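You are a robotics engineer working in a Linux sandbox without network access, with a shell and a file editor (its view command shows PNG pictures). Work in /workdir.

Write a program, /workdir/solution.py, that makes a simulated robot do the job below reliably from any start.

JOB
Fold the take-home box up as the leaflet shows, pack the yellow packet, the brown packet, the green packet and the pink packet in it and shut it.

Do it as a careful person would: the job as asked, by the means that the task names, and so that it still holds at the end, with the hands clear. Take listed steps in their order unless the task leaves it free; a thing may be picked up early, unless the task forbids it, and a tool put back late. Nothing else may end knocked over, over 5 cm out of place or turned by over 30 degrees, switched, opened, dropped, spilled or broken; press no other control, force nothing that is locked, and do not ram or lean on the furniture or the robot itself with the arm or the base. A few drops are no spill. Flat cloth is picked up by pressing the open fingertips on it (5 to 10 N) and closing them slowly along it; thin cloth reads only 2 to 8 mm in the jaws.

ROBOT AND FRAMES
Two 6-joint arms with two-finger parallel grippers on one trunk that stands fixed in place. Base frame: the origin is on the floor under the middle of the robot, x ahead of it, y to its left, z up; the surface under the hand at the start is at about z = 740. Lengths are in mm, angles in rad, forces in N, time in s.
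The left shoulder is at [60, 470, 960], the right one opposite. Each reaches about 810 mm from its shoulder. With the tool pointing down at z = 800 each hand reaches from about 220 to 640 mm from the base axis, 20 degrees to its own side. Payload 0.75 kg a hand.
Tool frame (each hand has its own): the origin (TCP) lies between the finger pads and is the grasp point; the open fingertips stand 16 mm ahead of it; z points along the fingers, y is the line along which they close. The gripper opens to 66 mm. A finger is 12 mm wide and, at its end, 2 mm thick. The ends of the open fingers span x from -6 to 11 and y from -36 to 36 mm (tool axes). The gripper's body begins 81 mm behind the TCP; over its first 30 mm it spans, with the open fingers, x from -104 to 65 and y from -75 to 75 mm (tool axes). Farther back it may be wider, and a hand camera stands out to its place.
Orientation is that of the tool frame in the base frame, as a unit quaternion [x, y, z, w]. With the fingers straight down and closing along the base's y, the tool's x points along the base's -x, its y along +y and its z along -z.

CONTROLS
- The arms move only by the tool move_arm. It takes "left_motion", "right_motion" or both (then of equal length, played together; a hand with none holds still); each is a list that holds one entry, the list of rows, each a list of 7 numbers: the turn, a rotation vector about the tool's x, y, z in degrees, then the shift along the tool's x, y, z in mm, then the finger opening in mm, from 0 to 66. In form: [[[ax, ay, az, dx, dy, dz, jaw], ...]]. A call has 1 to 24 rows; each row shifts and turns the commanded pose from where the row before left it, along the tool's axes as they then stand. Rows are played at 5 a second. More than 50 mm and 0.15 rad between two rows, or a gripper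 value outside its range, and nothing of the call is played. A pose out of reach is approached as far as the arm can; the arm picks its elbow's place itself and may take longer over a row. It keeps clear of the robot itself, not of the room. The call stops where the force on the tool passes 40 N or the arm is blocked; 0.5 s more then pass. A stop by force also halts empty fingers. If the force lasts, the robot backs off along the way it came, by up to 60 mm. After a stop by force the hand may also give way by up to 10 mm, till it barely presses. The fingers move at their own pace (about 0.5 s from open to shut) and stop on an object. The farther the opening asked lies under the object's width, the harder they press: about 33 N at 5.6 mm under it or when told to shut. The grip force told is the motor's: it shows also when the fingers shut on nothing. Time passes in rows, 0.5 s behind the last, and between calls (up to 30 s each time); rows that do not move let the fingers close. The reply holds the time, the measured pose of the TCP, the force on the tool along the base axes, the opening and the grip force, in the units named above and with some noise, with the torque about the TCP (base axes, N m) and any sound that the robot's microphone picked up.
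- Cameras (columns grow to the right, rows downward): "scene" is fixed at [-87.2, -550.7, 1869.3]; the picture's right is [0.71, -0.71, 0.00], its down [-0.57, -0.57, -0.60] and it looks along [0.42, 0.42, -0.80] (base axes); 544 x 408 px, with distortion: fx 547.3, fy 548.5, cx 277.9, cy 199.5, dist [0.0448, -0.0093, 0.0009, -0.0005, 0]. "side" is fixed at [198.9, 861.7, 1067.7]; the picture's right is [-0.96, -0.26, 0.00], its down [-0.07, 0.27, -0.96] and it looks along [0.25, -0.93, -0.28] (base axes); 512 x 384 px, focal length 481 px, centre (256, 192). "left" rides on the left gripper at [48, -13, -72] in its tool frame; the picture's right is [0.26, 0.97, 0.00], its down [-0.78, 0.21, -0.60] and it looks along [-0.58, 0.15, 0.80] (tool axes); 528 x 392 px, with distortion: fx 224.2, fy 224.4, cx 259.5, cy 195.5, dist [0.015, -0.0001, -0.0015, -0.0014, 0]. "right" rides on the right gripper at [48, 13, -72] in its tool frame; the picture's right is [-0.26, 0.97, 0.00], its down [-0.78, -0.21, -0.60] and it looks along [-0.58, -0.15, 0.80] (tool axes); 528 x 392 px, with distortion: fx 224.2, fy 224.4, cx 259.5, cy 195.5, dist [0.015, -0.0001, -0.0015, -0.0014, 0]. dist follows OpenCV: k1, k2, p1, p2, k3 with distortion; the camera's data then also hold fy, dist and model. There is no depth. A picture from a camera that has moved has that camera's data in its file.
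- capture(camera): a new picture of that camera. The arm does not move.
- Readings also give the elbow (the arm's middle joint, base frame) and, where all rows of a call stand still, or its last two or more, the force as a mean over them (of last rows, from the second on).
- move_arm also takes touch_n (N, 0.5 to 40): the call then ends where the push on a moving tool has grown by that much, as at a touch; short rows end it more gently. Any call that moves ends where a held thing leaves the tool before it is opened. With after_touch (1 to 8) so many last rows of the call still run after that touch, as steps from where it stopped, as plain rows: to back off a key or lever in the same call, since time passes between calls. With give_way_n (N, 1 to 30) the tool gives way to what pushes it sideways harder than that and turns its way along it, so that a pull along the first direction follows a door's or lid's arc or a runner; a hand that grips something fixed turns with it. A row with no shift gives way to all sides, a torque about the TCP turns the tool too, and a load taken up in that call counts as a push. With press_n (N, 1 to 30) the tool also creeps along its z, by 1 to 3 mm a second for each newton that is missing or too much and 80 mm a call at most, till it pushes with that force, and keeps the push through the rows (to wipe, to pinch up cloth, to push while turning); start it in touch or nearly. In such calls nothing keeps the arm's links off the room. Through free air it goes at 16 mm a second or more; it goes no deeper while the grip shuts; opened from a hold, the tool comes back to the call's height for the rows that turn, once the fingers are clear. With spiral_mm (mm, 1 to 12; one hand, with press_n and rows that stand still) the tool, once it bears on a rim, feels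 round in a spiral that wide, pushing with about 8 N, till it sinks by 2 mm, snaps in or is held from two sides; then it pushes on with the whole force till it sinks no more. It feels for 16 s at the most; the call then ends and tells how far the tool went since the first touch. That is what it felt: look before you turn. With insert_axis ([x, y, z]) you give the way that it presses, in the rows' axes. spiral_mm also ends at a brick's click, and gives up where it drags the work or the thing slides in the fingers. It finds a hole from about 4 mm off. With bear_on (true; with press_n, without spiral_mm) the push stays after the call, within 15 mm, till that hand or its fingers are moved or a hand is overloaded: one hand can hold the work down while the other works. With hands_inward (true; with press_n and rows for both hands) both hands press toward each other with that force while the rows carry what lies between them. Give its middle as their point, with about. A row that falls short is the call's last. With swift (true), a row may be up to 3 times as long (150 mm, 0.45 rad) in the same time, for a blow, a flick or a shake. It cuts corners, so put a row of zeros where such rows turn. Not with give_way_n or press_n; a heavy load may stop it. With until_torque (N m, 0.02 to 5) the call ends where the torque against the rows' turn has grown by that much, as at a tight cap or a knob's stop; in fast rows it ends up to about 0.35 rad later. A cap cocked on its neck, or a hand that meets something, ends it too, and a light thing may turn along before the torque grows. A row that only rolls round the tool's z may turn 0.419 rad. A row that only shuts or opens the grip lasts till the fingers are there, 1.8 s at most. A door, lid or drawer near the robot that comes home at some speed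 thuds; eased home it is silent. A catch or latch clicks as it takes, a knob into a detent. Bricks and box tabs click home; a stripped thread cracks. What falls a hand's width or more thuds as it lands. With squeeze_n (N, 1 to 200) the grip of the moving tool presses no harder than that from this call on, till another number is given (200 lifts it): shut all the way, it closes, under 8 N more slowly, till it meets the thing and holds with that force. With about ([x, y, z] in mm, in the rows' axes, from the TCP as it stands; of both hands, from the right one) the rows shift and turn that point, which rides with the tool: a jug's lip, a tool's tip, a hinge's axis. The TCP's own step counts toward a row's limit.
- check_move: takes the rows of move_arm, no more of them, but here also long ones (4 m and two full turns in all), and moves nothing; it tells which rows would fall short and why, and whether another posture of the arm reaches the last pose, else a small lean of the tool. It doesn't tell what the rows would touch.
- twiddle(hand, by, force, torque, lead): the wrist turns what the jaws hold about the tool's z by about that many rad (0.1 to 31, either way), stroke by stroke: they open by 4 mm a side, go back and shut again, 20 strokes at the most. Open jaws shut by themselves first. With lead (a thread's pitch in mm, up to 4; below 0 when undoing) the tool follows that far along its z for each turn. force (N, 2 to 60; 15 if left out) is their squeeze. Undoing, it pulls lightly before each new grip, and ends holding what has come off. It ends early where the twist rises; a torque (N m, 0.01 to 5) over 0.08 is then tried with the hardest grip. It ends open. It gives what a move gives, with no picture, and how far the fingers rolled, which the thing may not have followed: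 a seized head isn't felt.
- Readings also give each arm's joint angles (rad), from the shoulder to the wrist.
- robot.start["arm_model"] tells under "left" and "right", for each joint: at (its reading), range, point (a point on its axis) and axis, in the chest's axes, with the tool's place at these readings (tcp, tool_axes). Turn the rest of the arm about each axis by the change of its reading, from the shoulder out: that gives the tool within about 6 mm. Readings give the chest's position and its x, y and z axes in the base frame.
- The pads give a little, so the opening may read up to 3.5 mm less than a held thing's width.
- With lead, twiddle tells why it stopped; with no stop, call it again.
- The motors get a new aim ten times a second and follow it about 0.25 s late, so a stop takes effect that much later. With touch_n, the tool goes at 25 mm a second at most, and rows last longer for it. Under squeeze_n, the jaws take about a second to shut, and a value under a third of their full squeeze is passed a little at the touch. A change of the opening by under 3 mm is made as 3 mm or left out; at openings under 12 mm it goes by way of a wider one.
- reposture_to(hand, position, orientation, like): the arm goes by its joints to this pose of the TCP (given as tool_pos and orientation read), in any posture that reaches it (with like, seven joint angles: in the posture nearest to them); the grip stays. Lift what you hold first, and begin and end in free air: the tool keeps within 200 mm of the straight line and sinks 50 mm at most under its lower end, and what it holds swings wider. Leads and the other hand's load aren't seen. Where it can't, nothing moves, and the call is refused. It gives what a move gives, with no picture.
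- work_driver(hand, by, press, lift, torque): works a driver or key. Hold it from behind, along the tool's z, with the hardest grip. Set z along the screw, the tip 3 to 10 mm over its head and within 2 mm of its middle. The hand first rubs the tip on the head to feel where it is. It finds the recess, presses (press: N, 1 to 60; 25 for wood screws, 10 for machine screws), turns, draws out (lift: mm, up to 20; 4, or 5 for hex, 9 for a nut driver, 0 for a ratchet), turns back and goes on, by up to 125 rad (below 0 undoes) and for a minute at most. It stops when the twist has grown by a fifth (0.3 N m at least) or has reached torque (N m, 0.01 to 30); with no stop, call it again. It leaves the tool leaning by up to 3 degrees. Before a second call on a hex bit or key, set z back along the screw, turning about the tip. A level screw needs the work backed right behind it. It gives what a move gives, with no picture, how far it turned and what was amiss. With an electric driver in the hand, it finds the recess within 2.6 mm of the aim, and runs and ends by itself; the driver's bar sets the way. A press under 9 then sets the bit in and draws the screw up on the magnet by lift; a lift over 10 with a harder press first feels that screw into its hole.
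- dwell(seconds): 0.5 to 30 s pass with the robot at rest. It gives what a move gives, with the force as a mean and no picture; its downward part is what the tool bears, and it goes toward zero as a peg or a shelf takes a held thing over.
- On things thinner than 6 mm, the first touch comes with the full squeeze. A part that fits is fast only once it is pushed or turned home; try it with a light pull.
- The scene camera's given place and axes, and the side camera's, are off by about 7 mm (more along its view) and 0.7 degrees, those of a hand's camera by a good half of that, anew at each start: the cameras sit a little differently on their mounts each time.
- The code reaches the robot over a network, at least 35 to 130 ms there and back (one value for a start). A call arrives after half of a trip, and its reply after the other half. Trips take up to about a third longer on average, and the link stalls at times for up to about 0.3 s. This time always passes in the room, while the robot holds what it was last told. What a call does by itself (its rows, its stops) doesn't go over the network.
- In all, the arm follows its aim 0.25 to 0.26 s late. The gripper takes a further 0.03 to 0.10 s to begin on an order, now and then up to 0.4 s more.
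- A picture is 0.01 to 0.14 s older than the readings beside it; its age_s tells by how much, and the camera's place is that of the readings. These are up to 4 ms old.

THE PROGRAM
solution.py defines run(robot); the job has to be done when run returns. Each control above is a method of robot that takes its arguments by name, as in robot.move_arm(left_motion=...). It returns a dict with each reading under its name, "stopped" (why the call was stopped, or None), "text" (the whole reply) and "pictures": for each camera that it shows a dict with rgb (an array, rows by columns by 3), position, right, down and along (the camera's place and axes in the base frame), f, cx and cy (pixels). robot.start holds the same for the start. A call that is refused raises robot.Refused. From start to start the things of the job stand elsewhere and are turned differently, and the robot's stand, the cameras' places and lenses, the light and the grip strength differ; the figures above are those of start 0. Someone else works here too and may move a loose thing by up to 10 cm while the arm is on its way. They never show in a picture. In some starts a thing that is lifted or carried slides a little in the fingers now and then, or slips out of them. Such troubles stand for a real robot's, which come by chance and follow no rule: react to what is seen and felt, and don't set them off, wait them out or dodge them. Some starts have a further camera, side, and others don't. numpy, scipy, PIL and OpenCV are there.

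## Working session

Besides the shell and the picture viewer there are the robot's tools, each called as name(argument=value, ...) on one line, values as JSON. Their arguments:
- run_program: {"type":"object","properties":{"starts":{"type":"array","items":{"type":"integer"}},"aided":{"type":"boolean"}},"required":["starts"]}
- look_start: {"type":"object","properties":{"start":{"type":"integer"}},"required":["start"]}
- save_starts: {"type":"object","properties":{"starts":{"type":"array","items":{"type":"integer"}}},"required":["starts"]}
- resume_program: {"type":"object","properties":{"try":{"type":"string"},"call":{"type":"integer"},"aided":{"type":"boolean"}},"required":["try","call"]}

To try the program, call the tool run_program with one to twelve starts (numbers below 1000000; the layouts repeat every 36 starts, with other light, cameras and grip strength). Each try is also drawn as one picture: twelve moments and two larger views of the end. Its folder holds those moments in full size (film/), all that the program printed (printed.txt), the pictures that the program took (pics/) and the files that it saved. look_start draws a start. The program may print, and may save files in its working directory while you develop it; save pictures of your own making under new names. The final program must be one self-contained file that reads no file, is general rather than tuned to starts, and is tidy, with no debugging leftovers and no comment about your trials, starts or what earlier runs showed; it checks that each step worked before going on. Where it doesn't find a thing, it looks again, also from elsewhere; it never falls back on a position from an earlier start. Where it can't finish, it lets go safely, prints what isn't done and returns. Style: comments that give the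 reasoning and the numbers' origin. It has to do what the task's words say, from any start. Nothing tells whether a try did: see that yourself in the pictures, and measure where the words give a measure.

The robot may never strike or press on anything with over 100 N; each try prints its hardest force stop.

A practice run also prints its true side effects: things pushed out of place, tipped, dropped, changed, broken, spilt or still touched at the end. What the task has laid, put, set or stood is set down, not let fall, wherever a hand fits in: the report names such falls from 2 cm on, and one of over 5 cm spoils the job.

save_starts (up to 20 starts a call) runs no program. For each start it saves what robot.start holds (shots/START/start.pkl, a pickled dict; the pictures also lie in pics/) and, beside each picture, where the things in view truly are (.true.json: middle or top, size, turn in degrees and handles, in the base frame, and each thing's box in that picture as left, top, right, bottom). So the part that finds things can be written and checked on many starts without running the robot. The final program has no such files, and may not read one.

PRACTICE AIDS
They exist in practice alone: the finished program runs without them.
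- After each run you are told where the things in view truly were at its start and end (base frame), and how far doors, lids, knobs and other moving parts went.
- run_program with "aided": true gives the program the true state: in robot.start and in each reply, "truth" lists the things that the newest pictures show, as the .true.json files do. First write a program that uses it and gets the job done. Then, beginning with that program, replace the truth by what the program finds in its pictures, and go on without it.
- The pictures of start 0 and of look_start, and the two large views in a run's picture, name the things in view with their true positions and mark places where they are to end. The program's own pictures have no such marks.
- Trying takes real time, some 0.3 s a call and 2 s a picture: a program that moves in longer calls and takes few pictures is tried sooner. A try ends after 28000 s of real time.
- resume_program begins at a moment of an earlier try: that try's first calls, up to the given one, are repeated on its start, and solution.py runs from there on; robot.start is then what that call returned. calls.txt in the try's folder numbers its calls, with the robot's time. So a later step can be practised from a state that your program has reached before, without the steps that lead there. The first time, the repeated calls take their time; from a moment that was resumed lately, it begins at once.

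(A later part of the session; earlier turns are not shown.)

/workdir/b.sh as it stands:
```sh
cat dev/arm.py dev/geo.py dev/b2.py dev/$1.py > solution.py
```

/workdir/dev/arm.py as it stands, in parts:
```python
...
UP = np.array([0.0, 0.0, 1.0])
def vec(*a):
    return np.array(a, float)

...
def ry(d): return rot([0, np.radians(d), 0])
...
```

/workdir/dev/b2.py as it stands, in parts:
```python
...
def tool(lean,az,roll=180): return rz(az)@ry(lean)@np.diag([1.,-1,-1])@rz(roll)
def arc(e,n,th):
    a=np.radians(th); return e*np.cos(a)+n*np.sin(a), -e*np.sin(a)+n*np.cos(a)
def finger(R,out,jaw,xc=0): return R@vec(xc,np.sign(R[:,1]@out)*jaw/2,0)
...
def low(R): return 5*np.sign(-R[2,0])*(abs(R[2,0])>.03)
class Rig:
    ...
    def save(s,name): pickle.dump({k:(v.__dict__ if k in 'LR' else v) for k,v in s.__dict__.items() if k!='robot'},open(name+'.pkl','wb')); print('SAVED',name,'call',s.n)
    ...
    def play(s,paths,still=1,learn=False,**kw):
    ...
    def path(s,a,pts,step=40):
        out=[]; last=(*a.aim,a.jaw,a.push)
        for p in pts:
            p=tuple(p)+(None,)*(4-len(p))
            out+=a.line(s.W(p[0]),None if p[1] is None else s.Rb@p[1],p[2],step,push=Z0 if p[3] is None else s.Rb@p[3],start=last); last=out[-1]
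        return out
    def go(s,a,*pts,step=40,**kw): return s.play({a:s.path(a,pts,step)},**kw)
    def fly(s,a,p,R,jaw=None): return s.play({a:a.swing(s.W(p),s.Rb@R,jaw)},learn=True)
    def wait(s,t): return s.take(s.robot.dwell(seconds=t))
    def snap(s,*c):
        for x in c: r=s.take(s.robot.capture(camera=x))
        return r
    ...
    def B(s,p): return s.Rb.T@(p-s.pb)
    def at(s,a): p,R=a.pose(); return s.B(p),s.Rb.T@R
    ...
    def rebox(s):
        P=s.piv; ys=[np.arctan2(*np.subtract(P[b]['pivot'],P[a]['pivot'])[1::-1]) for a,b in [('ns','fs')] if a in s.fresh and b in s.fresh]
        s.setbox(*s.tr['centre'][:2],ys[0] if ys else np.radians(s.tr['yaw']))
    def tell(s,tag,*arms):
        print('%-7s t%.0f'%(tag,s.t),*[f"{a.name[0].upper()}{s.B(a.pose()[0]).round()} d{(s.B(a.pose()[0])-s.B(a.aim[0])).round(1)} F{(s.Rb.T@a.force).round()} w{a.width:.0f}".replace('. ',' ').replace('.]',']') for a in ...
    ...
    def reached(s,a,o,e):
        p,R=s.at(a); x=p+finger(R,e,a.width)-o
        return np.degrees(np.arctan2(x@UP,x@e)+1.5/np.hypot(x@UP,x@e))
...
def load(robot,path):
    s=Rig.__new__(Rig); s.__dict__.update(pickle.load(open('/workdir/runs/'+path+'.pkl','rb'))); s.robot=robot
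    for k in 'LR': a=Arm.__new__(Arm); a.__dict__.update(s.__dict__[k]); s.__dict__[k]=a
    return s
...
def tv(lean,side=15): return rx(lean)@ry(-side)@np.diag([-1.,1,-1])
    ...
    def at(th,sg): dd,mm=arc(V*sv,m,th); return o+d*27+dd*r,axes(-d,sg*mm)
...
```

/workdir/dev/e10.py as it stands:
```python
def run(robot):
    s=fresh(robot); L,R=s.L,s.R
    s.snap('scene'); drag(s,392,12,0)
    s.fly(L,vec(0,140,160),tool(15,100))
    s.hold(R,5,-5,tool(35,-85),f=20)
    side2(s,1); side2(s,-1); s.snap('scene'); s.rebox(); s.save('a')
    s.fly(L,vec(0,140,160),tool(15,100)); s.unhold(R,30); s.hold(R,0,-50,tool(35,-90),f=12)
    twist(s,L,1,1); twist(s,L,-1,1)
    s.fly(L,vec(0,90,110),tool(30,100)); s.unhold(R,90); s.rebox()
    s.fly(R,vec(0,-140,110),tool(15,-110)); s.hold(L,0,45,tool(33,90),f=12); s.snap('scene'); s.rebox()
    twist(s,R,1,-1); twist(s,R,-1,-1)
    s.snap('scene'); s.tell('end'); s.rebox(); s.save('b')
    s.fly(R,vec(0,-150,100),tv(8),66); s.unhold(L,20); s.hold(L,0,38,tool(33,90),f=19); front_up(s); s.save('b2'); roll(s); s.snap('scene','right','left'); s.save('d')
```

```bash
cd /workdir; cat >> dev/b2.py <<'E'
def prise2(s,a,h,o,e,L,R,N=14,T=5.5,top=44):
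    off=finger(R,e,66,low(R)); p=o+e*L-UP*1.5-off
    s.fly(a,p+e*8+UP*70,R,66); s.go(a,(p+e*8+UP*10,),step=20,learn=True)
    s.go(a,(p+e*8,R,66,-UP*2),step=5)
    dz=np.clip(s.at(a)[0][2]-p[2]-.5,-2,4); p=p+UP*dz; off=off-UP*dz; hp=h.push.copy(); a.heavy=True
    s.go(a,(p,R,66,-e*5-UP*3),step=3,still=0)
    s.play({a:s.path(a,[(p,R,66,-e*15*k-UP*3) for k in(.6,1)]),h:[(*h.aim,h.jaw,hp+s.Rb@e*N*.55*k) for k in(.6,1)]}); s.tell('load %.1f'%dz,a); a.heavy=False
    def wp(th,t): d,m=arc(e,UP,th); return (o+d*L-m*1.5-off,R,66,-d*np.interp(th,[8,18],[14,N])+m*t)
    s.go(a,*[wp(th*top/42,T*t) for th,t in [(0,-.3),(.5,0),(1,0),(2,.2),(3,.3),(4.5,.4),(6,.5),(8,.6),(10,.7),(14,.8),(18,.9),(22,1),(26,1),(30,1),(34,1),(38,1)]],still=0); t=T
    for k in range(4):
        x=s.at(a)[0]+off-o; th=np.degrees(np.arctan2(x@UP,x@e)+1.5/L); r=np.hypot(x@UP,x@e)
        print('   th %.0f r %.1f'%(th,r-L),end='')
        if th>top-4 or r<L-10: break
        t+=min(2,(top-th)*.15); s.go(a,wp(top,t),still=0)
    s.wait(1); s.tell('lifted',a)
    s.play({a:s.path(a,[(s.B(a.aim[0])+e*12,),(p+e*8+UP*30,)]),h:[(*h.aim,h.jaw,hp)]})
def bend2(s,a,h,o,e,L,R,top,T=6,th0=12):
    hp=h.push.copy(); b=np.arcsin((-np.sign(R[:,1]@e)*R[:,1])[2])+.07; up=UP*np.cos(b)+e*np.sin(b); off=finger(R,e,66,low(R)); lap0=L*np.sin(np.radians(th0))-3
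    def wp(th,x=0):
        d,m=arc(e,UP,th); c=o+d*L-m*1.5; jaw=np.interp(th,[40,90],[66,16]); late=th>=90-np.degrees(b); lap=np.interp(th,[50,80],[lap0,9])
        p=c-d*lap if late else c-up*lap
        return (p-finger(R,e,jaw,low(R)*(th<50)),R,jaw,m*(x+T*L/(L-lap*late)*np.clip((th-th0)/18,0,1))-d*np.interp(th,[30,65],[8,0]))
    p=wp(th0)[0]; s.go(a,(p+e*9+UP*22,R),(p+e*7,),step=12)
    s.play({a:s.path(a,[(p,R,66,-e*2),wp(th0)],4),h:[(*h.aim,h.jaw,hp+s.Rb@e*f) for f in (1,2,4,5)]},still=0)
    s.go(a,*[wp(t) for t in th0+np.array([2,5,9,14,20,27,34,41])],still=0); s.tell('53',a); x=0
    s.go(a,*[wp(t) for t in np.r_[65,80,np.arange(95,top-14,15),top-12,top-6,top]],still=1)
    for k in range(6):
        th=s.reached(a,o,e)
        if th>top-2: break
        x+=min(5,(top-th)*.6); s.go(a,wp(top,x),still=1)
    s.wait(2); s.tell('over %.0f'%s.reached(a,o,e),a,h)
    off=finger(R,e,16); s.play({a:s.path(a,[(o+arc(e,UP,t)[0]*(L-2)-off,) for t in np.linspace(top,85,4)]+[(o+e*10+UP*70-off,)]),h:[(*h.aim,h.jaw,hp)]}); s.tell('rest',a)
def side2(s,sg,top=157):
    L,R=s.L,s.R; e=U*sg; RL=ry(7*sg)@tool(15 if sg<0 else 30,90)
    for k in range(4):
        s.rebox(); v=s.at(R)[0][1]+17; prise2(s,L,R,vec(91.5*sg,v,1.5),e,43.5,RL); s.rebox(); s.tell('prised')
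        if abs(s.ang['fs' if sg>0 else 'ns'])>=10: break
    else: raise SystemExit('no lift')
    bend2(s,L,R,vec(91.5*sg,v+18,1.5),e,43.5,RL,top)
E
sh b.sh e10
```

```text
(no output)
```

run_program(starts=[20], aided=true)

```text
start 20: the program ran to its end; ended at 267 s after 133 calls; force stops 0; side effects: take home box is still touched; picture: runs/032_start20/film.png
truly, at the start (base frame, mm): take-home box middle [392.0, 44.0, 741.0], turned 4.0 degrees; packet middle [287.0, -279.0, 752.0], turned 111.0 degrees; take-home box inside top [392.0, 46.0, 743.0], turned 4.0 degrees; packet middle [634.0, -286.0, 752.0], turned 125.0 degrees; packet middle [405.0, -251.0, 752.0], turned 139.0 degrees; packet middle [524.0, -243.0, 752.0], turned -102.0 degrees; take-home box left side middle [279.0, 36.0, 741.0], turned to 0.0 degrees (shut 90.0, open 0.0); take-home box back wall middle [385.0, 152.0, 741.0], turned to -0.0 degrees (shut 90.0, open 0.0); take-home box left back ear middle [272.0, 144.0, 741.0], turned to 0.0 degrees (shut 90.0, open 0.0); take-home box inner wall middle [403.0, -113.0, 741.0], turned to 0.0 degrees (shut 90.0, open 0.0); take-home box front wall middle [400.0, -64.0, 741.0], turned to -0.0 degrees (shut 90.0, open 0.0); take-home box left front ear middle [287.0, -74.0, 741.0], turned to -0.0 degrees (shut 90.0, open 0.0); take-home box right side middle [505.0, 52.0, 741.0], turned to 0.0 degrees (shut 90.0, open 0.0); take-home box wall top middle [401.0, -89.0, 741.0], turned to -0.0 degrees (shut 90.0, open 0.0); take-home box right back ear middle [498.0, 159.0, 741.0], turned to 0.0 degrees (shut 90.0, open 0.0); take-home box lid middle [378.0, 255.0, 741.0], turned to 0.0 degrees (shut 90.0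, open 0.0)
truly, at the end (base frame, mm): take-home box middle [392.0, 18.0, 741.0], turned 3.0 degrees; packet middle [287.0, -279.0, 752.0], turned 111.0 degrees; take-home box inside top [392.0, 19.0, 743.0], turned 3.0 degrees; packet middle [634.0, -286.0, 752.0], turned 125.0 degrees; packet middle [405.0, -251.0, 752.0], turned 139.0 degrees; packet middle [524.0, -243.0, 752.0], turned -102.0 degrees; take-home box inner wall middle [398.0, -79.0, 795.0], turned to 33.3 degrees (shut 90.0, open 0.0); take-home box back wall middle [387.0, 126.0, 742.0], turned to 0.3 degrees (shut 90.0, open 0.0); take-home box wall top middle [398.0, -96.0, 778.0], turned to 54.3 degrees (shut 90.0, open 0.0); take-home box left back ear middle [321.0, 99.0, 763.0], turned to 85.4 degrees (shut 90.0, open 0.0); take-home box right back ear middle [455.0, 107.0, 763.0], turned to 84.7 degrees (shut 90.0, open 0.0); take-home box front wall middle [398.0, -83.0, 758.0], turned to 50.1 degrees (shut 90.0, open 0.0); take-home box left front ear middle [333.0, -70.0, 763.0], turned to 87.1 degrees (shut 90.0, open 0.0); take-home box right front ear middle [461.0, -63.0, 763.0], turned to 87.2 degrees (shut 90.0, open 0.0); take-home box left side middle [301.0, 13.0, 763.0], turned to 90.1 degrees (shut 90.0, open 0.0); take-home box right side middle [484.0, 22.0, 763.0], turned to 90.2 degrees (shut 90.0, open 0.0)
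truly, parts that move: take-home box left side turns from 90 (shut) to 0 (open) degrees: 0 at the start, 0 to 158.8 on the way, 90.1 at the end; take-home box back wall turns from 90 (shut) to 0 (open) degrees: -0 at the start, -0 to 9.1 on the way, 0.3 at the end; take-home box left back ear turns from 90 (shut) to 0 (open) degrees: 0 at the start, -72.1 to 150.6 on the way, 85.4 at the end; take-home box inner wall turns from 90 (shut) to 0 (open) degrees: 0 at the start, -1.5 to 62.9 on the way, 33.3 at the end; take-home box front wall turns from 90 (shut) to 0 (open) degrees: -0 at the start, -0 to 90.6 on the way, 50.1 at the end; take-home box left front ear turns from 90 (shut) to 0 (open) degrees: -0 at the start, -72.1 to 149.1 on the way, 87.1 at the end; take-home box right side turns from 90 (shut) to 0 (open) degrees: 0 at the start, 0 to 160.7 on the way, 90.2 at the end; take-home box wall top turns from 90 (shut) to 0 (open) degrees: -0 at the start, -0 to 97.7 on the way, 54.3 at the end
85 bw=9
  REACH right [454. -59. 770.] 18.5
free    t189 box 393 18 741 3/0 ns=87 fs=89 ffe=84 nbe=85 fbe=85
twist -1 -1 [0.  2.8]
pinch   t197 R[-102 -119   28] d[-0.2 -1.1 -0.1] F[-3 -5  1] w2 box 393 18 741 3/0 ns=88 fs=89 nfe=-15 ffe=84 nbe=85 fbe=85
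ear     t209 R[-74 -50  29] d[0.3 1.6 0.2] F[-2 -2 -1] w2 box 392 17 741 3/0 ns=86 fs=89 nfe=149 ffe=84 nbe=85 fbe=85
free    t214 box 392 17 741 3/0 ns=87 fs=89 nfe=85 ffe=84 nbe=85 fbe=85
end     t214 box 392 17 741 3/0 ns=87 fs=89 nfe=85 ffe=84 nbe=85 fbe=85
SAVED b call 99
load -0.0 t228 R[   5 -143    7] d[0.3 0.5 0.7] F[ -5 -22   8] w66 box 392 17 741 3/0 ns=87 fs=89 nfe=85 ffe=84 nbe=85 fbe=85
lifted  t232 R[  -4 -111   61] d[-8.9 13.1 -2.5] F[-0 -1 -3] w66 box 392 17 741 3/0 ns=87 fs=89 nfe=85 ffe=84 nbe=85 fbe=85 wt=2 iw=-2
load -0.2 t240 R[   6 -143    6] d[0.9 0.7 0.8] F[ -3 -22  10] w66 box 392 18 741 3/0 ns=87 fs=89 nfe=85 ffe=84 nbe=85 fbe=85 wt=2 iw=-2
lifted  t244 R[   2 -121   60] d[-2.4  2.8 -3.7] F[ 1 -6 -2] w66 box 392 18 741 3/0 ns=87 fs=89 nfe=85 ffe=84 nbe=85 fbe=85 fw=25 wt=19 iw=12
prised  t245 R[   6 -152   35] d[ 1.6 -0.7 -1.1] F[1 1 1] w66 box 392 18 741 3/0 ns=87 fs=89 nfe=85 ffe=84 nbe=85 fbe=85 fw=6 wt=5
bent    t250 R[  1 -50  87] d[ 1.3  0.1 -1.4] F[-2 -6  1] w66 box 392 18 741 3/0 ns=87 fs=88 nfe=89 ffe=89 nbe=85 fbe=85 fw=88 wt=12 iw=6
rest    t251 R[ -1 -58 109] d[-0.5 -2.2 -4.2] F[ 2  1 -2] w66 box 392 18 741 3/0 ns=87 fs=88 nfe=85 ffe=84 nbe=85 fbe=85 fw=44 wt=6 iw=1
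SAVED b2 call 121
up      t255 R[ -3 -89  79] d[-3.1  0.3 -1.5] F[-4 -5  2] w0 box 392 18 741 3/0 ns=86 fs=87 nfe=89 ffe=89 nbe=85 fbe=85 fw=85 wt=8 iw=2
135     t257 R[ -2 -80  56] d[-2.2 -0.6 -2.1] F[-2 -5  7] w42 box 392 18 741 3/0 ns=86 fs=87 nfe=90 ffe=90 nbe=85 fbe=85 fw=91 wt=33 iw=13
180     t259 R[ -2 -78  34] d[-1.7 -5.6 -6.1] F[-3 -3  5] w41 box 392 18 741 3/0 ns=89 fs=89 nfe=90 ffe=90 nbe=85 fbe=85 fw=88 wt=94 iw=11
225     t261 R[ -2 -75  23] d[-2  -0.1 -1.5] F[-3 -3  6] w32 box 392 18 741 3/0 ns=90 fs=90 nfe=90 ffe=90 nbe=85 fbe=85 fw=88 wt=98 iw=39
270     t262 R[ -2 -79  21] d[-1.9  4.2  5.8] F[-2  6  3] w18 box 392 18 741 3/0 ns=90 fs=90 nfe=90 ffe=90 nbe=85 fbe=85 fw=88 wt=96 iw=62
pinch   t264 R[ -2 -79  21] d[-2.3  3.8  5.6] F[-3  1 13] w18 box 392 18 741 3/0 ns=90 fs=90 nfe=90 ffe=90 nbe=85 fbe=85 fw=88 wt=96 iw=63
SAVED c call 129
free    t267 R[  0 -86  82] d[ 0.2 -2.5 -3.6] F[-0 -1 -3] w25 box 392 18 741 3/0 ns=90 fs=90 nfe=87 ffe=87 nbe=85 fbe=85 fw=50 wt=54 iw=33
SAVED d call 133
```

```bash
cd /workdir
head -42 runs/032_start20/printed.txt | cut -c1-170; ls runs/032_start20/pics
```

```text
dragged t16 L[  0 196   5] d[-1.4  0.8  0.7] F[-4  4  4] w0 R[  3 -28   5] d[ 1.8 -2.4  0.2] F[4 6 1] w0 box 396 19 741 2/0 
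drag end t18 box 396 19 742 2/0 
load 0.6 t32 L[100  13   7] d[-2.3  1.8 -0.1] F[20 -0  8] w66 box 394 17 741 2/0 
   th 48 r -2.9lifted  t38 L[87 13 39] d[-6.2  1.8  3.7] F[17 -2  2] w66 box 394 17 741 3/0 fs=47
prised  t39 box 394 17 741 3/0 fs=20
53      t45 L[82 30 31] d[-9.1 -3.7 -1.8] F[11 -6 -6] w53 box 394 17 741 3/0 fs=64
over 158 t53 L[48 35 18] d[-3.9  1.1  0.2] F[15 -6 16] w18 R[ 5 -1  6] d[-1.7 -1.8 -0.2] F[-7 -1 23] w0 box 394 17 741 3/0 fs=161 ffe=-78 fbe=-77
rest    t56 L[93 35 72] d[-1   1  -0.3] F[-1  0 -4] w16 box 394 17 741 3/0 fs=92 ffe=-41 fbe=-40
  GAP (8.1, 'f-', 'cam', 5)
load -0.5 t64 L[-101   11    5] d[1  0.3 0.2] F[-19   6   7] w66 box 394 17 741 3/0 fs=92 ffe=-41 fbe=-40
   th 40 r -1.4lifted  t69 L[-89  11  36] d[4.2 0.4 3 ] F[-15   4   4] w66 box 394 17 741 3/0 ns=46 fs=92 ffe=-41 fbe=-40
prised  t71 box 394 17 741 3/0 ns=19 fs=92 ffe=-41 fbe=-40
53      t76 L[-88  30  35] d[ 3.8 -4.1  2.2] F[-3 -7 -5] w53 box 394 17 741 3/0 ns=60 fs=92 ffe=-41 fbe=-40
over 157 t83 L[-52  32  17] d[ 0.4 -1.5  0.1] F[-4 -7 12] w16 R[ 4 -2  5] d[-2.4 -3.1 -0.7] F[ 8  3 20] w0 box 394 17 741 3/0 ns=159 fs=92 nfe=-72 ffe=-41 nbe=-72 fbe=-40
rest    t85 L[-93  30  75] d[ 0.9 -3.9  2.3] F[ 2 -4 -2] w16 box 394 17 741 3/0 ns=90 fs=92 nfe=-37 ffe=-41 nbe=-37 fbe=-40
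SAVED a call 48
twist 1 1 [0.  1.8]
pinch   t103 L[101 117  29] d[-0.6 -0.7  0.7] F[ 1 -0  3] w2 box 394 17 741 3/0 ns=90 fs=88 nfe=-37 ffe=-41 fbe=-15
ear     t115 L[75 52 30] d[0.2 0.2 0.4] F[-5  5  2] w2 box 394 17 741 3/0 ns=90 fs=88 nfe=-37 ffe=-41 fbe=150
free    t121 box 394 17 741 3/0 ns=90 fs=88 nfe=-37 ffe=-41 fbe=85
twist -1 1 [0.  2.9]
pinch   t129 L[-101  118   29] d[0.8 0.1 0.5] F[-1 -0  3] w2 box 394 17 741 3/0 ns=90 fs=88 nfe=-37 ffe=-41 nbe=-14
ear     t140 L[-75  49  30] d[-0.3 -2.8  0.7] F[-1  0  2] w2 box 394 17 741 3/0 ns=86 fs=88 nfe=-37 ffe=-41 nbe=151 fbe=85
free    t146 box 394 17 741 3/0 ns=87 fs=88 nfe=-37 ffe=-41 nbe=86 fbe=85
twist 1 -1 [35.5  1.8]
pinch   t171 R[ 102 -117   27] d[ 0.5  0.7 -1.2] F[4 4 5] w2 box 394 17 741 3/0 ns=87 fs=88 ffe=-14 nbe=86 fbe=85
  REACH right [471. -32. 769.] 35.5
ear     t183 R[ 78 -49  52] d[ 3.3  2.6 22.9] F[-8 -7 -9] w4 box 393 16 755 2/9 ns=87 fs=80 ffe=147 nbe=86 fbe=85 bw=9
  REACH right [454. -59. 770.] 18.5
free    t189 box 393 18 741 3/0 ns=87 fs=89 ffe=84 nbe=85 fbe=85
twist -1 -1 [0.  2.8]
pinch   t197 R[-102 -119   28] d[-0.2 -1.1 -0.1] F[-3 -5  1] w2 box 393 18 741 3/0 ns=88 fs=89 nfe=-15 ffe=84 nbe=85 fbe=85
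ear     t209 R[-74 -50  29] d[0.3 1.6 0.2] F[-2 -2 -1] w2 box 392 17 741 3/0 ns=86 fs=89 nfe=149 ffe=84 nbe=85 fbe=85
free    t214 box 392 17 741 3/0 ns=87 fs=89 nfe=85 ffe=84 nbe=85 fbe=85
end     t214 box 392 17 741 3/0 ns=87 fs=89 nfe=85 ffe=84 nbe=85 fbe=85
SAVED b call 99
load -0.0 t228 R[   5 -143    7] d[0.3 0.5 0.7] F[ -5 -22   8] w66 box 392 17 741 3/0 ns=87 fs=89 nfe=85 ffe=84 nbe=85 fbe=85
lifted  t232 R[  -4 -111   61] d[-8.9 13.1 -2.5] F[-0 -1 -3] w66 box 392 17 741 3/0 ns=87 fs=89 nfe=85 ffe=84 nbe=85 fbe=85 wt=2 iw=-2
load -0.2 t240 R[   6 -143    6] d[0.9 0.7 0.8] F[ -3 -22  10] w66 box 392 18 741 3/0 ns=87 fs=89 nfe=85 ffe=84 nbe=85 fbe=85 wt=2 iw=-2
lifted  t244 R[   2 -121   60] d[-2.4  2.8 -3.7] F[ 1 -6 -2] w66 box 392 18 741 3/0 ns=87 fs=89 nfe=85 ffe=84 nbe=85 fbe=85 fw=25 wt=19 iw=12
prised  t245 R[   6 -152   35] d[ 1.6 -0.7 -1.1] F[1 1 1] w66 box 392 18 741 3/0 ns=87 fs=89 nfe=85 ffe=84 nbe=85 fbe=85 fw=6 wt=5
bent    t250 R[  1 -50  87] d[ 1.3  0.1 -1.4] F[-2 -6  1] w66 box 392 18 741 3/0 ns=87 fs=88 nfe=89 ffe=89 nbe=85 fbe=85 fw=88 wt=12 iw=6
000_left.json
000_left.png
000_right.json
000_right.png
000_scene.json
000_scene.png
000_side.json
000_side.png
001_scene.json
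001_scene.png
013_scene.json
013_scene.png
062_scene.json
062_scene.png
102_scene.json
102_scene.png
126_scene.json
126_scene.png
159_scene.json
159_scene.png
161_scene.json
161_scene.png
162_right.json
162_right.png
163_left.json
163_left.png
```

```bash
cd /workdir; python3 - <<'E'
from PIL import Image
d='runs/032_start20/pics/'
a=Image.open(d+'159_scene.png'); b=Image.open(d+'161_scene.png'); print(a.size)
W=Image.new('RGB',(1400,900))
for i,x in enumerate([a,b]): W.paste(x.crop((150,110,400,290)).resize((700,504),Image.LANCZOS),(700*i,0))
W.paste(Image.open(d+'162_right.png').rotate(180),(0,505)); W.paste(Image.open(d+'163_left.png').rotate(180),(700,505))
W.save('v/m.png')
E
```

```text
(544, 408)
```

View /workdir/v/m.png

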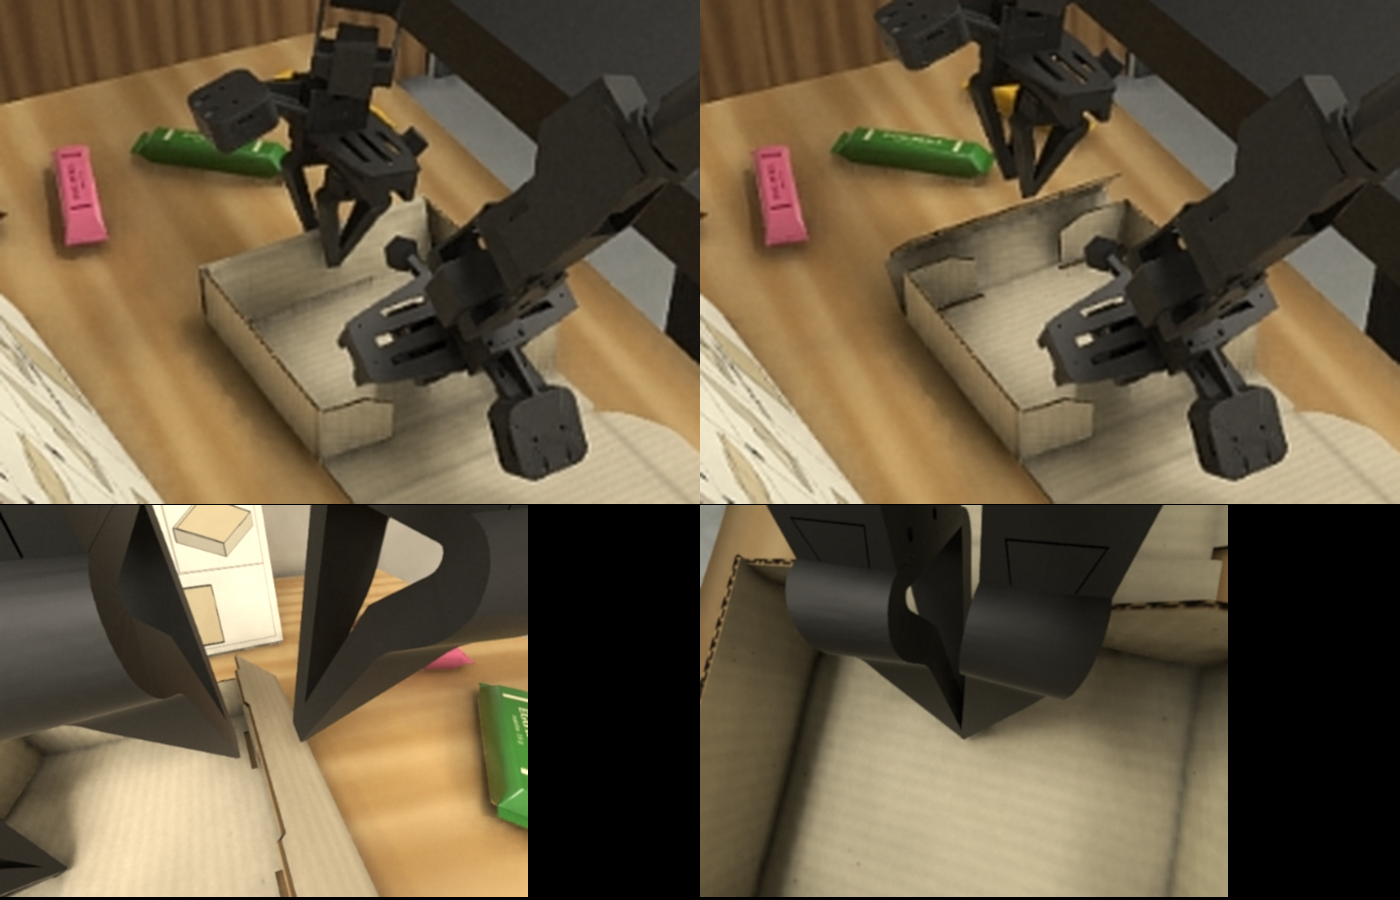

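```bash
cd /workdir; cat > dev/e11.py <<'E'
def run(robot):
    s=load(robot,'032_start20/c'); L,R=s.L,s.R
    Rt=tv(0,10); s.go(R,(vec(0,-76,20),Rt,30),still=2); s.tell('open',R)
    s.go(R,(vec(0,-72,8),Rt,36),step=4,still=2); s.tell('low',R)
    for j in (26,20,14,8,0):
        s.go(R,(vec(0,-88+max(j,10)/2,8),Rt,j),still=3); s.tell('j%d g%.0f'%(j,R.grip),R)
    s.snap('scene','right'); s.save('c')
    s.go(R,(vec(0,-82,8),Rt,25),(vec(0,-82,80),)); s.tell('free',R); s.snap('scene'); s.save('d')
E
sh b.sh e11
```

```text
(no output)
```

resume_program(try="032_start20", call=129, aided=true)

```text
start 20: the program crashed; ended at 269 s after 3 calls; force stops 0; side effects: take home box is still touched; take home box front is still touched; take home box inner is still touched; picture: runs/033_start20/film.png
truly, at the start (base frame, mm): take-home box middle [392.0, 44.0, 741.0], turned 4.0 degrees; packet middle [287.0, -279.0, 752.0], turned 111.0 degrees; take-home box inside top [392.0, 46.0, 743.0], turned 4.0 degrees; packet middle [634.0, -286.0, 752.0], turned 125.0 degrees; packet middle [405.0, -251.0, 752.0], turned 139.0 degrees; packet middle [524.0, -243.0, 752.0], turned -102.0 degrees; take-home box left side middle [279.0, 36.0, 741.0], turned to 0.0 degrees (shut 90.0, open 0.0); take-home box back wall middle [385.0, 152.0, 741.0], turned to -0.0 degrees (shut 90.0, open 0.0); take-home box left back ear middle [272.0, 144.0, 741.0], turned to 0.0 degrees (shut 90.0, open 0.0); take-home box inner wall middle [403.0, -113.0, 741.0], turned to 0.0 degrees (shut 90.0, open 0.0); take-home box front wall middle [400.0, -64.0, 741.0], turned to -0.0 degrees (shut 90.0, open 0.0); take-home box left front ear middle [287.0,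 -74.0, 741.0], turned to -0.0 degrees (shut 90.0, open 0.0); take-home box right side middle [505.0, 52.0, 741.0], turned to 0.0 degrees (shut 90.0, open 0.0); take-home box wall top middle [401.0, -89.0, 741.0], turned to -0.0 degrees (shut 90.0, open 0.0); take-home box right back ear middle [498.0, 159.0, 741.0], turned to 0.0 degrees (shut 90.0, open 0.0); take-home box lid middle [378.0, 255.0, 741.0], turned to 0.0 degrees (shut 90.0, open 0.0)
truly, at the end (base frame, mm): take-home box middle [393.0, 17.0, 741.0], turned 3.0 degrees; packet middle [287.0, -279.0, 752.0], turned 111.0 degrees; take-home box inside top [393.0, 18.0, 743.0], turned 3.0 degrees; packet middle [634.0, -286.0, 752.0], turned 125.0 degrees; packet middle [405.0, -251.0, 752.0], turned 139.0 degrees; packet middle [524.0, -243.0, 752.0], turned -102.0 degrees; take-home box inner wall middle [396.0, -55.0, 766.0], turned to 64.9 degrees (shut 90.0, open 0.0); take-home box front wall middle [397.0, -71.0, 763.0], turned to 88.1 degrees (shut 90.0, open 0.0); take-home box wall top middle [397.0, -68.0, 785.0], turned to 89.8 degrees (shut 90.0, open 0.0); take-home box back wall middle [387.0, 125.0, 742.0], turned to 0.0 degrees (shut 90.0, open 0.0); take-home box left front ear middle [333.0, -70.0, 763.0], turned to 89.5 degrees (shut 90.0, open 0.0); take-home box right front ear middle [461.0, -63.0, 763.0], turned to 89.5 degrees (shut 90.0, open 0.0); take-home box left back ear middle [321.0, 98.0, 763.0], turned to 85.4 degrees (shut 90.0, open 0.0); take-home box right back ear middle [455.0, 105.0, 763.0], turned to 84.7 degrees (shut 90.0, open 0.0); take-home box left side middle [301.0, 12.0, 763.0], turned to 90.1 degrees (shut 90.0, open 0.0); take-home box right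 side middle [484.0, 21.0, 763.0], turned to 90.2 degrees (shut 90.0, open 0.0)
truly, parts that move: take-home box left side turns from 90 (shut) to 0 (open) degrees: 0 at the start, 0 to 158.8 on the way, 90.1 at the end; take-home box back wall turns from 90 (shut) to 0 (open) degrees: -0 at the start, -0 to 9.1 on the way, 0 at the end; take-home box left back ear turns from 90 (shut) to 0 (open) degrees: 0 at the start, -72.1 to 150.6 on the way, 85.4 at the end; take-home box inner wall turns from 90 (shut) to 0 (open) degrees: 0 at the start, -1.5 to 64.9 on the way, 64.9 at the end; take-home box front wall turns from 90 (shut) to 0 (open) degrees: -0 at the start, -0 to 90.6 on the way, 88.1 at the end; take-home box left front ear turns from 90 (shut) to 0 (open) degrees: -0 at the start, -72.1 to 149.1 on the way, 89.5 at the end; take-home box right side turns from 90 (shut) to 0 (open) degrees: 0 at the start, 0 to 160.7 on the way, 90.2 at the end; take-home box wall top turns from 90 (shut) to 0 (open) degrees: -0 at the start, -0 to 97.7 on the way, 89.8 at the end
open    t265 R[ -1 -77  21] d[-0.9 -1   0.7] F[-3 -3  3] w30 box 392 18 741 3/0 ns=90 fs=90 nfe=90 ffe=90 nbe=85 fbe=85 fw=88 wt=95 iw=51
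low     t267 R[ -2 -72   6] d[-1.6  0.1 -1.8] F[-3 -3  2] w37 box 392 18 741 3/0 ns=90 fs=90 nfe=89 ffe=89 nbe=85 fbe=85 fw=88 wt=91 iw=50
  !! ['stopped in row 3 (right hand): the held thing left the tool; the commanded pose is now the measured one']
STOP    t268 L[-2 34  6] d[-1.6  1.4  0.1] F[-0  0 24] w0 R[ -1 -76   4] d[0 0 0] F[ 5  6 -3] w27 box 393 17 741 3/0 ns=90 fs=90 nfe=90 ffe=90 nbe=85 fbe=85 fw=88 wt=90 iw=65
stopped
```

```bash
cd /workdir; cat > dev/e11.py <<'E'
def run(robot):
    s=load(robot,'032_start20/c'); L,R=s.L,s.R; s.strict=False
    Rt=tv(0,10); s.go(R,(vec(0,-76,20),Rt,30),still=2); s.tell('open',R)
    s.go(R,(vec(0,-72,10),Rt,36),step=4,still=2); s.tell('low',R)
    for j in (26,20,14,8,0,0):
        s.go(R,(vec(0,-88+max(j,10)/2,10),Rt,j),still=3); s.tell('j%d g%.0f'%(j,R.grip),R)
    s.snap('scene','right'); s.save('c')
    s.go(R,(vec(0,-82,10),Rt,25),(vec(0,-82,80),)); s.tell('free',R); s.snap('scene'); s.save('d')
E
sh b.sh e11
```

```text
(no output)
```

resume_program(try="032_start20", call=129, aided=true)

```text
start 20: the program ran to its end; ended at 278 s after 12 calls; force stops 0; side effects: take home box is still touched; picture: runs/034_start20/film.png
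truly, at the start (base frame, mm): take-home box middle [392.0, 44.0, 741.0], turned 4.0 degrees; packet middle [287.0, -279.0, 752.0], turned 111.0 degrees; take-home box inside top [392.0, 46.0, 743.0], turned 4.0 degrees; packet middle [634.0, -286.0, 752.0], turned 125.0 degrees; packet middle [405.0, -251.0, 752.0], turned 139.0 degrees; packet middle [524.0, -243.0, 752.0], turned -102.0 degrees; take-home box left side middle [279.0, 36.0, 741.0], turned to 0.0 degrees (shut 90.0, open 0.0); take-home box back wall middle [385.0, 152.0, 741.0], turned to -0.0 degrees (shut 90.0, open 0.0); take-home box left back ear middle [272.0, 144.0, 741.0], turned to 0.0 degrees (shut 90.0, open 0.0); take-home box inner wall middle [403.0, -113.0, 741.0], turned to 0.0 degrees (shut 90.0, open 0.0); take-home box front wall middle [400.0, -64.0, 741.0], turned to -0.0 degrees (shut 90.0, open 0.0); take-home box left front ear middle [287.0, -74.0, 741.0], turned to -0.0 degrees (shut 90.0, open 0.0); take-home box right side middle [505.0, 52.0, 741.0], turned to 0.0 degrees (shut 90.0, open 0.0); take-home box wall top middle [401.0, -89.0, 741.0], turned to -0.0 degrees (shut 90.0, open 0.0); take-home box right back ear middle [498.0, 159.0, 741.0], turned to 0.0 degrees (shut 90.0, open 0.0); take-home box lid middle [378.0, 255.0, 741.0], turned to 0.0 degrees (shut 90.0, open 0.0)
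truly, at the end (base frame, mm): take-home box middle [393.0, 18.0, 741.0], turned 3.0 degrees; packet middle [287.0, -279.0, 752.0], turned 111.0 degrees; take-home box inside top [393.0, 19.0, 743.0], turned 3.0 degrees; packet middle [634.0, -286.0, 752.0], turned 125.0 degrees; packet middle [405.0, -251.0, 752.0], turned 139.0 degrees; packet middle [524.0, -243.0, 752.0], turned -102.0 degrees; take-home box wall top middle [397.0, -66.0, 786.0], turned to 69.9 degrees (shut 90.0, open 0.0); take-home box back wall middle [387.0, 126.0, 741.0], turned to 0.2 degrees (shut 90.0, open 0.0); take-home box inner wall middle [397.0, -62.0, 766.0], turned to 107.8 degrees (shut 90.0, open 0.0); take-home box front wall middle [398.0, -69.0, 763.0], turned to 89.7 degrees (shut 90.0, open 0.0); take-home box left back ear middle [321.0, 99.0, 763.0], turned to 85.4 degrees (shut 90.0, open 0.0); take-home box right back ear middle [455.0, 107.0, 763.0], turned to 84.7 degrees (shut 90.0, open 0.0); take-home box left side middle [301.0, 13.0, 763.0], turned to 90.1 degrees (shut 90.0, open 0.0); take-home box right side middle [484.0, 23.0, 763.0], turned to 90.2 degrees (shut 90.0, open 0.0); take-home box lid middle [381.0, 229.0, 742.0], turned to -0.2 degrees (shut 90.0, open 0.0); take-home box left lid wing middle [278.0, 226.0, 742.0], turned to 0.1 degrees (shut 90.0, open 0.0)
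truly, parts that move: take-home box left side turns from 90 (shut) to 0 (open) degrees: 0 at the start, 0 to 90.2 on the way, 90.1 at the end; take-home box back wall turns from 90 (shut) to 0 (open) degrees: -0 at the start, -0 to 0.2 on the way, 0.2 at the end; take-home box left back ear turns from 90 (shut) to 0 (open) degrees: 0 at the start, 0 to 85.4 on the way, 85.4 at the end; take-home box inner wall turns from 90 (shut) to 0 (open) degrees: 0 at the start, 0 to 109.5 on the way, 107.8 at the end; take-home box front wall turns from 90 (shut) to 0 (open) degrees: -0 at the start, -0 to 89.9 on the way, 89.7 at the end; take-home box left front ear turns from 90 (shut) to 0 (open) degrees: -0 at the start, -0 to -0 on the way, -0 at the end; take-home box right side turns from 90 (shut) to 0 (open) degrees: 0 at the start, 0 to 90.2 on the way, 90.2 at the end; take-home box wall top turns from 90 (shut) to 0 (open) degrees: -0 at the start, -0 to 96.8 on the way, 69.9 at the end
open    t265 R[ -2 -77  20] d[-1.5 -0.9 -0.4] F[-3 -4  3] w30 box 392 18 741 3/0 ns=90 fs=90 nbe=85 fbe=85 fw=88 wt=95 iw=51
low     t267 R[ -1 -72  10] d[-1.4  0.4  0.1] F[-3 -3  2] w37 box 392 18 741 3/0 ns=90 fs=90 nbe=85 fbe=85 fw=88 wt=91 iw=50
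j26 g2  t268 R[ -1 -76   9] d[-1  -0.6 -1.5] F[ 4  6 -2] w26 box 393 18 741 3/0 ns=90 fs=90 nbe=85 fbe=85 fw=88 wt=97 iw=59
j20 g12 t270 R[ -0 -77   9] d[-0.3  0.7 -1.3] F[ 4  8 -3] w22 box 393 18 741 3/0 ns=90 fs=90 nbe=85 fbe=85 fw=88 wt=91 iw=69
j14 g11 t272 R[ -1 -81   9] d[-0.9  0.2 -0.7] F[ 2  5 -5] w16 box 393 18 741 3/0 ns=90 fs=90 nbe=85 fbe=85 fw=89 wt=75 iw=95
j8 g14  t273 R[ -1 -84  10] d[-0.9 -0.6 -0.1] F[ 2  5 -5] w9 box 393 18 741 3/0 ns=90 fs=90 nbe=85 fbe=85 fw=90 wt=71 iw=110
j0 g14  t274 R[ -1 -84  10] d[-0.6 -0.5 -0.2] F[-4 -2  3] w9 box 393 18 741 3/0 ns=90 fs=90 nbe=85 fbe=85 fw=90 wt=71 iw=109
j0 g14  t276 R[ -0 -83  10] d[-0.2 -0.4  0.3] F[-4 -4 -0] w9 box 393 18 741 3/0 ns=90 fs=90 nbe=85 fbe=85 fw=90 wt=71 iw=109
SAVED c call 139
free    t278 R[ -1 -85  77] d[-0.7 -3.5 -2.8] F[ 1  0 -3] w25 box 393 18 741 3/0 ns=90 fs=90 nbe=85 fbe=85 fw=90 wt=70 iw=108
SAVED d call 141
```

```bash
cd /workdir; tail -5 runs/034_start20/calls.txt; grep -il "click" runs/034_start20/* runs/032_start20/*.txt 2>/dev/null; cat > dev/e12.py <<'E'
def run(robot):
    s=load(robot,'034_start20/d'); L,R=s.L,s.R; s.strict=False
    Rt=tv(0,10)
    s.go(R,(vec(0,-60,70),tv(25,10),40),learn=True); s.snap('right','scene')
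    s.go(R,(vec(0,-83.5,60),Rt,0),learn=True)
    for f in (0,4,8,14,20):
        r=s.go(R,(vec(0,-83.5,47),Rt,0,-UP*f),step=4,still=3); s.tell('f%d'%f,R)
    print(r['text'])
    s.go(R,(vec(0,-83.5,80),)); s.tell('free',R); s.go(R,(vec(0,-60,70),tv(25,10),40),learn=True); s.snap('right','scene'); s.save('d')
E
sh b.sh e12
```

```text
137 275.9 s move_arm
138 276.0 s capture
139 276.0 s capture
140 277.7 s move_arm
141 277.7 s capture
runs/034_start20/solution.py
```

resume_program(try="034_start20", call=141, aided=true)

```text
start 20: the program ran to its end; ended at 292 s after 13 calls; force stops 0; side effects: take home box is still touched; picture: runs/035_start20/film.png
truly, at the start (base frame, mm): take-home box middle [392.0, 44.0, 741.0], turned 4.0 degrees; packet middle [287.0, -279.0, 752.0], turned 111.0 degrees; take-home box inside top [392.0, 46.0, 743.0], turned 4.0 degrees; packet middle [634.0, -286.0, 752.0], turned 125.0 degrees; packet middle [405.0, -251.0, 752.0], turned 139.0 degrees; packet middle [524.0, -243.0, 752.0], turned -102.0 degrees; take-home box left side middle [279.0, 36.0, 741.0], turned to 0.0 degrees (shut 90.0, open 0.0); take-home box back wall middle [385.0, 152.0, 741.0], turned to -0.0 degrees (shut 90.0, open 0.0); take-home box left back ear middle [272.0, 144.0, 741.0], turned to 0.0 degrees (shut 90.0, open 0.0); take-home box inner wall middle [403.0, -113.0, 741.0], turned to 0.0 degrees (shut 90.0, open 0.0); take-home box front wall middle [400.0, -64.0, 741.0], turned to -0.0 degrees (shut 90.0, open 0.0); take-home box left front ear middle [287.0, -74.0, 741.0], turned to -0.0 degrees (shut 90.0, open 0.0); take-home box right side middle [505.0, 52.0, 741.0], turned to 0.0 degrees (shut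 90.0, open 0.0); take-home box wall top middle [401.0, -89.0, 741.0], turned to -0.0 degrees (shut 90.0, open 0.0); take-home box right back ear middle [498.0, 159.0, 741.0], turned to 0.0 degrees (shut 90.0, open 0.0); take-home box lid middle [378.0, 255.0, 741.0], turned to 0.0 degrees (shut 90.0, open 0.0)
truly, at the end (base frame, mm): take-home box middle [393.0, 18.0, 741.0], turned 3.0 degrees; packet middle [287.0, -279.0, 752.0], turned 111.0 degrees; take-home box inside top [393.0, 19.0, 743.0], turned 3.0 degrees; packet middle [634.0, -286.0, 752.0], turned 125.0 degrees; packet middle [405.0, -251.0, 752.0], turned 139.0 degrees; packet middle [524.0, -243.0, 752.0], turned -102.0 degrees; take-home box wall top middle [397.0, -66.0, 786.0], turned to 70.1 degrees (shut 90.0, open 0.0); take-home box inner wall middle [397.0, -62.0, 766.0], turned to 107.0 degrees (shut 90.0, open 0.0); take-home box back wall middle [387.0, 126.0, 741.0], turned to 0.2 degrees (shut 90.0, open 0.0); take-home box front wall middle [397.0, -69.0, 763.0], turned to 89.6 degrees (shut 90.0, open 0.0); take-home box left back ear middle [321.0, 99.0, 763.0], turned to 85.4 degrees (shut 90.0, open 0.0); take-home box right back ear middle [455.0, 107.0, 763.0], turned to 84.6 degrees (shut 90.0, open 0.0); take-home box left side middle [301.0, 13.0, 763.0], turned to 90.1 degrees (shut 90.0, open 0.0); take-home box right side middle [484.0, 23.0, 763.0], turned to 90.1 degrees (shut 90.0, open 0.0); take-home box lid middle [381.0, 229.0, 742.0], turned to -0.2 degrees (shut 90.0, open 0.0); take-home box left lid wing middle [277.0, 226.0, 742.0], turned to 0.1 degrees (shut 90.0, open 0.0)
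truly, parts that move: take-home box left side turns from 90 (shut) to 0 (open) degrees: 0 at the start, 0 to 90.2 on the way, 90.1 at the end; take-home box back wall turns from 90 (shut) to 0 (open) degrees: -0 at the start, -0 to 0.2 on the way, 0.2 at the end; take-home box left back ear turns from 90 (shut) to 0 (open) degrees: 0 at the start, 0 to 85.4 on the way, 85.4 at the end; take-home box inner wall turns from 90 (shut) to 0 (open) degrees: 0 at the start, 0 to 109.5 on the way, 107 at the end; take-home box front wall turns from 90 (shut) to 0 (open) degrees: -0 at the start, -0 to 89.9 on the way, 89.6 at the end; take-home box left front ear turns from 90 (shut) to 0 (open) degrees: -0 at the start, -0 to -0 on the way, -0 at the end; take-home box right side turns from 90 (shut) to 0 (open) degrees: 0 at the start, 0 to 90.2 on the way, 90.1 at the end; take-home box wall top turns from 90 (shut) to 0 (open) degrees: -0 at the start, -0 to 96.8 on the way, 70.1 at the end
f0      t284 R[ -0 -82  49] d[-0.4  1.8  2.1] F[0 1 4] w0 box 393 18 741 3/0 ns=90 fs=90 nbe=85 fbe=85 fw=90 wt=70 iw=108
f4      t285 R[ -0 -82  49] d[-0.5  1.4  1.8] F[0 2 8] w0 box 393 18 741 3/0 ns=90 fs=90 nbe=85 fbe=85 fw=90 wt=70 iw=107
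f8      t286 R[ -1 -82  48] d[-0.5  1.4  1.4] F[ 2  3 11] w0 box 393 18 741 3/0 ns=90 fs=90 nbe=85 fbe=85 fw=90 wt=70 iw=107
f14     t288 R[ -1 -82  48] d[-0.6  1.3  1.3] F[ 2  2 16] w0 box 393 18 741 3/0 ns=90 fs=90 nbe=85 fbe=85 fw=90 wt=70 iw=107
f20     t289 R[ -1 -82  48] d[-0.5  1.4  1.4] F[ 5  6 23] w0 box 393 18 741 3/0 ns=90 fs=90 nbe=85 fbe=85 fw=90 wt=70 iw=107
clock: 289.1
left_tool_pos: [386.5, 66.4, 755.4]
left_orientation: [0.687, -0.673, 0.2, 0.188]
left_force: [0.5, -0.6, 21.5]
left_mean force: [1.05, -0.89, 21.43]
left_ft_torque: [-0.15, 0.04, 0.0]
left_grip_width: 0.0
left_grasp_force: 20.0
left_joint angles: [0.747, 0.707, 0.0, 1.709, 0.918, 0.489, 1.56]
left_elbow: [236.1, 307.0, 1149.9]
right_tool_pos: [394.3, -63.5, 806.1]
right_orientation: [-0.019, 0.996, 0.016, 0.084]
right_force: [4.3, 7.4, 21.5]
right_mean force: [4.42, 6.25, 22.54]
right_ft_torque: [0.1, 0.16, -0.09]
right_grip_width: 0.0
right_grasp_force: 20.9
right_joint angles: [0.925, 0.703, 0.0, 1.382, -0.14, 0.934, 0.962]
right_elbow: [204.1, -278.9, 1149.9]
right joints allow a turn about the tool's z of: [2.094, -4.014]
chest position: [-0.4, 0.2, 960.1]
chest axes: [[1.0, 0.0, 0.0005], [0.0, 1.0, -0.0001], [-0.0005, 0.0001, 1.0]]
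free    t290 R[ -0 -84  80] d[-0.2 -0.1  0.4] F[ 0 -2 -3] w0 box 393 18 741 3/0 ns=90 fs=90 nbe=85 fbe=85 fw=90 wt=70 iw=107
SAVED d call 154
```

```bash
cd /workdir; ls runs/035_start20/pics runs/034_start20/pics | tr '\n' ' '; python3 - <<'E'
from PIL import Image
import glob
f=sorted(glob.glob('runs/035_start20/pics/*right.png'))[-1]; g=sorted(glob.glob('runs/035_start20/pics/*scene.png'))[-1]
W=Image.new('RGB',(1500,784))
W.paste(Image.open(f).rotate(180).resize((1056,784),Image.LANCZOS),(0,0)); W.paste(Image.open(g).crop((200,180,348,290)).resize((444,330),Image.LANCZOS),(1056,0))
W.save('v/m.png')
E
```

```text
runs/034_start20/pics: 162_scene.json 162_scene.png 171_scene.json 171_scene.png 172_right.json 172_right.png 174_scene.json 174_scene.png  runs/035_start20/pics: 175_scene.json 175_scene.png 177_right.json 177_right.png 178_scene.json 178_scene.png 187_right.json 187_right.png 188_scene.json 188_scene.png 
```

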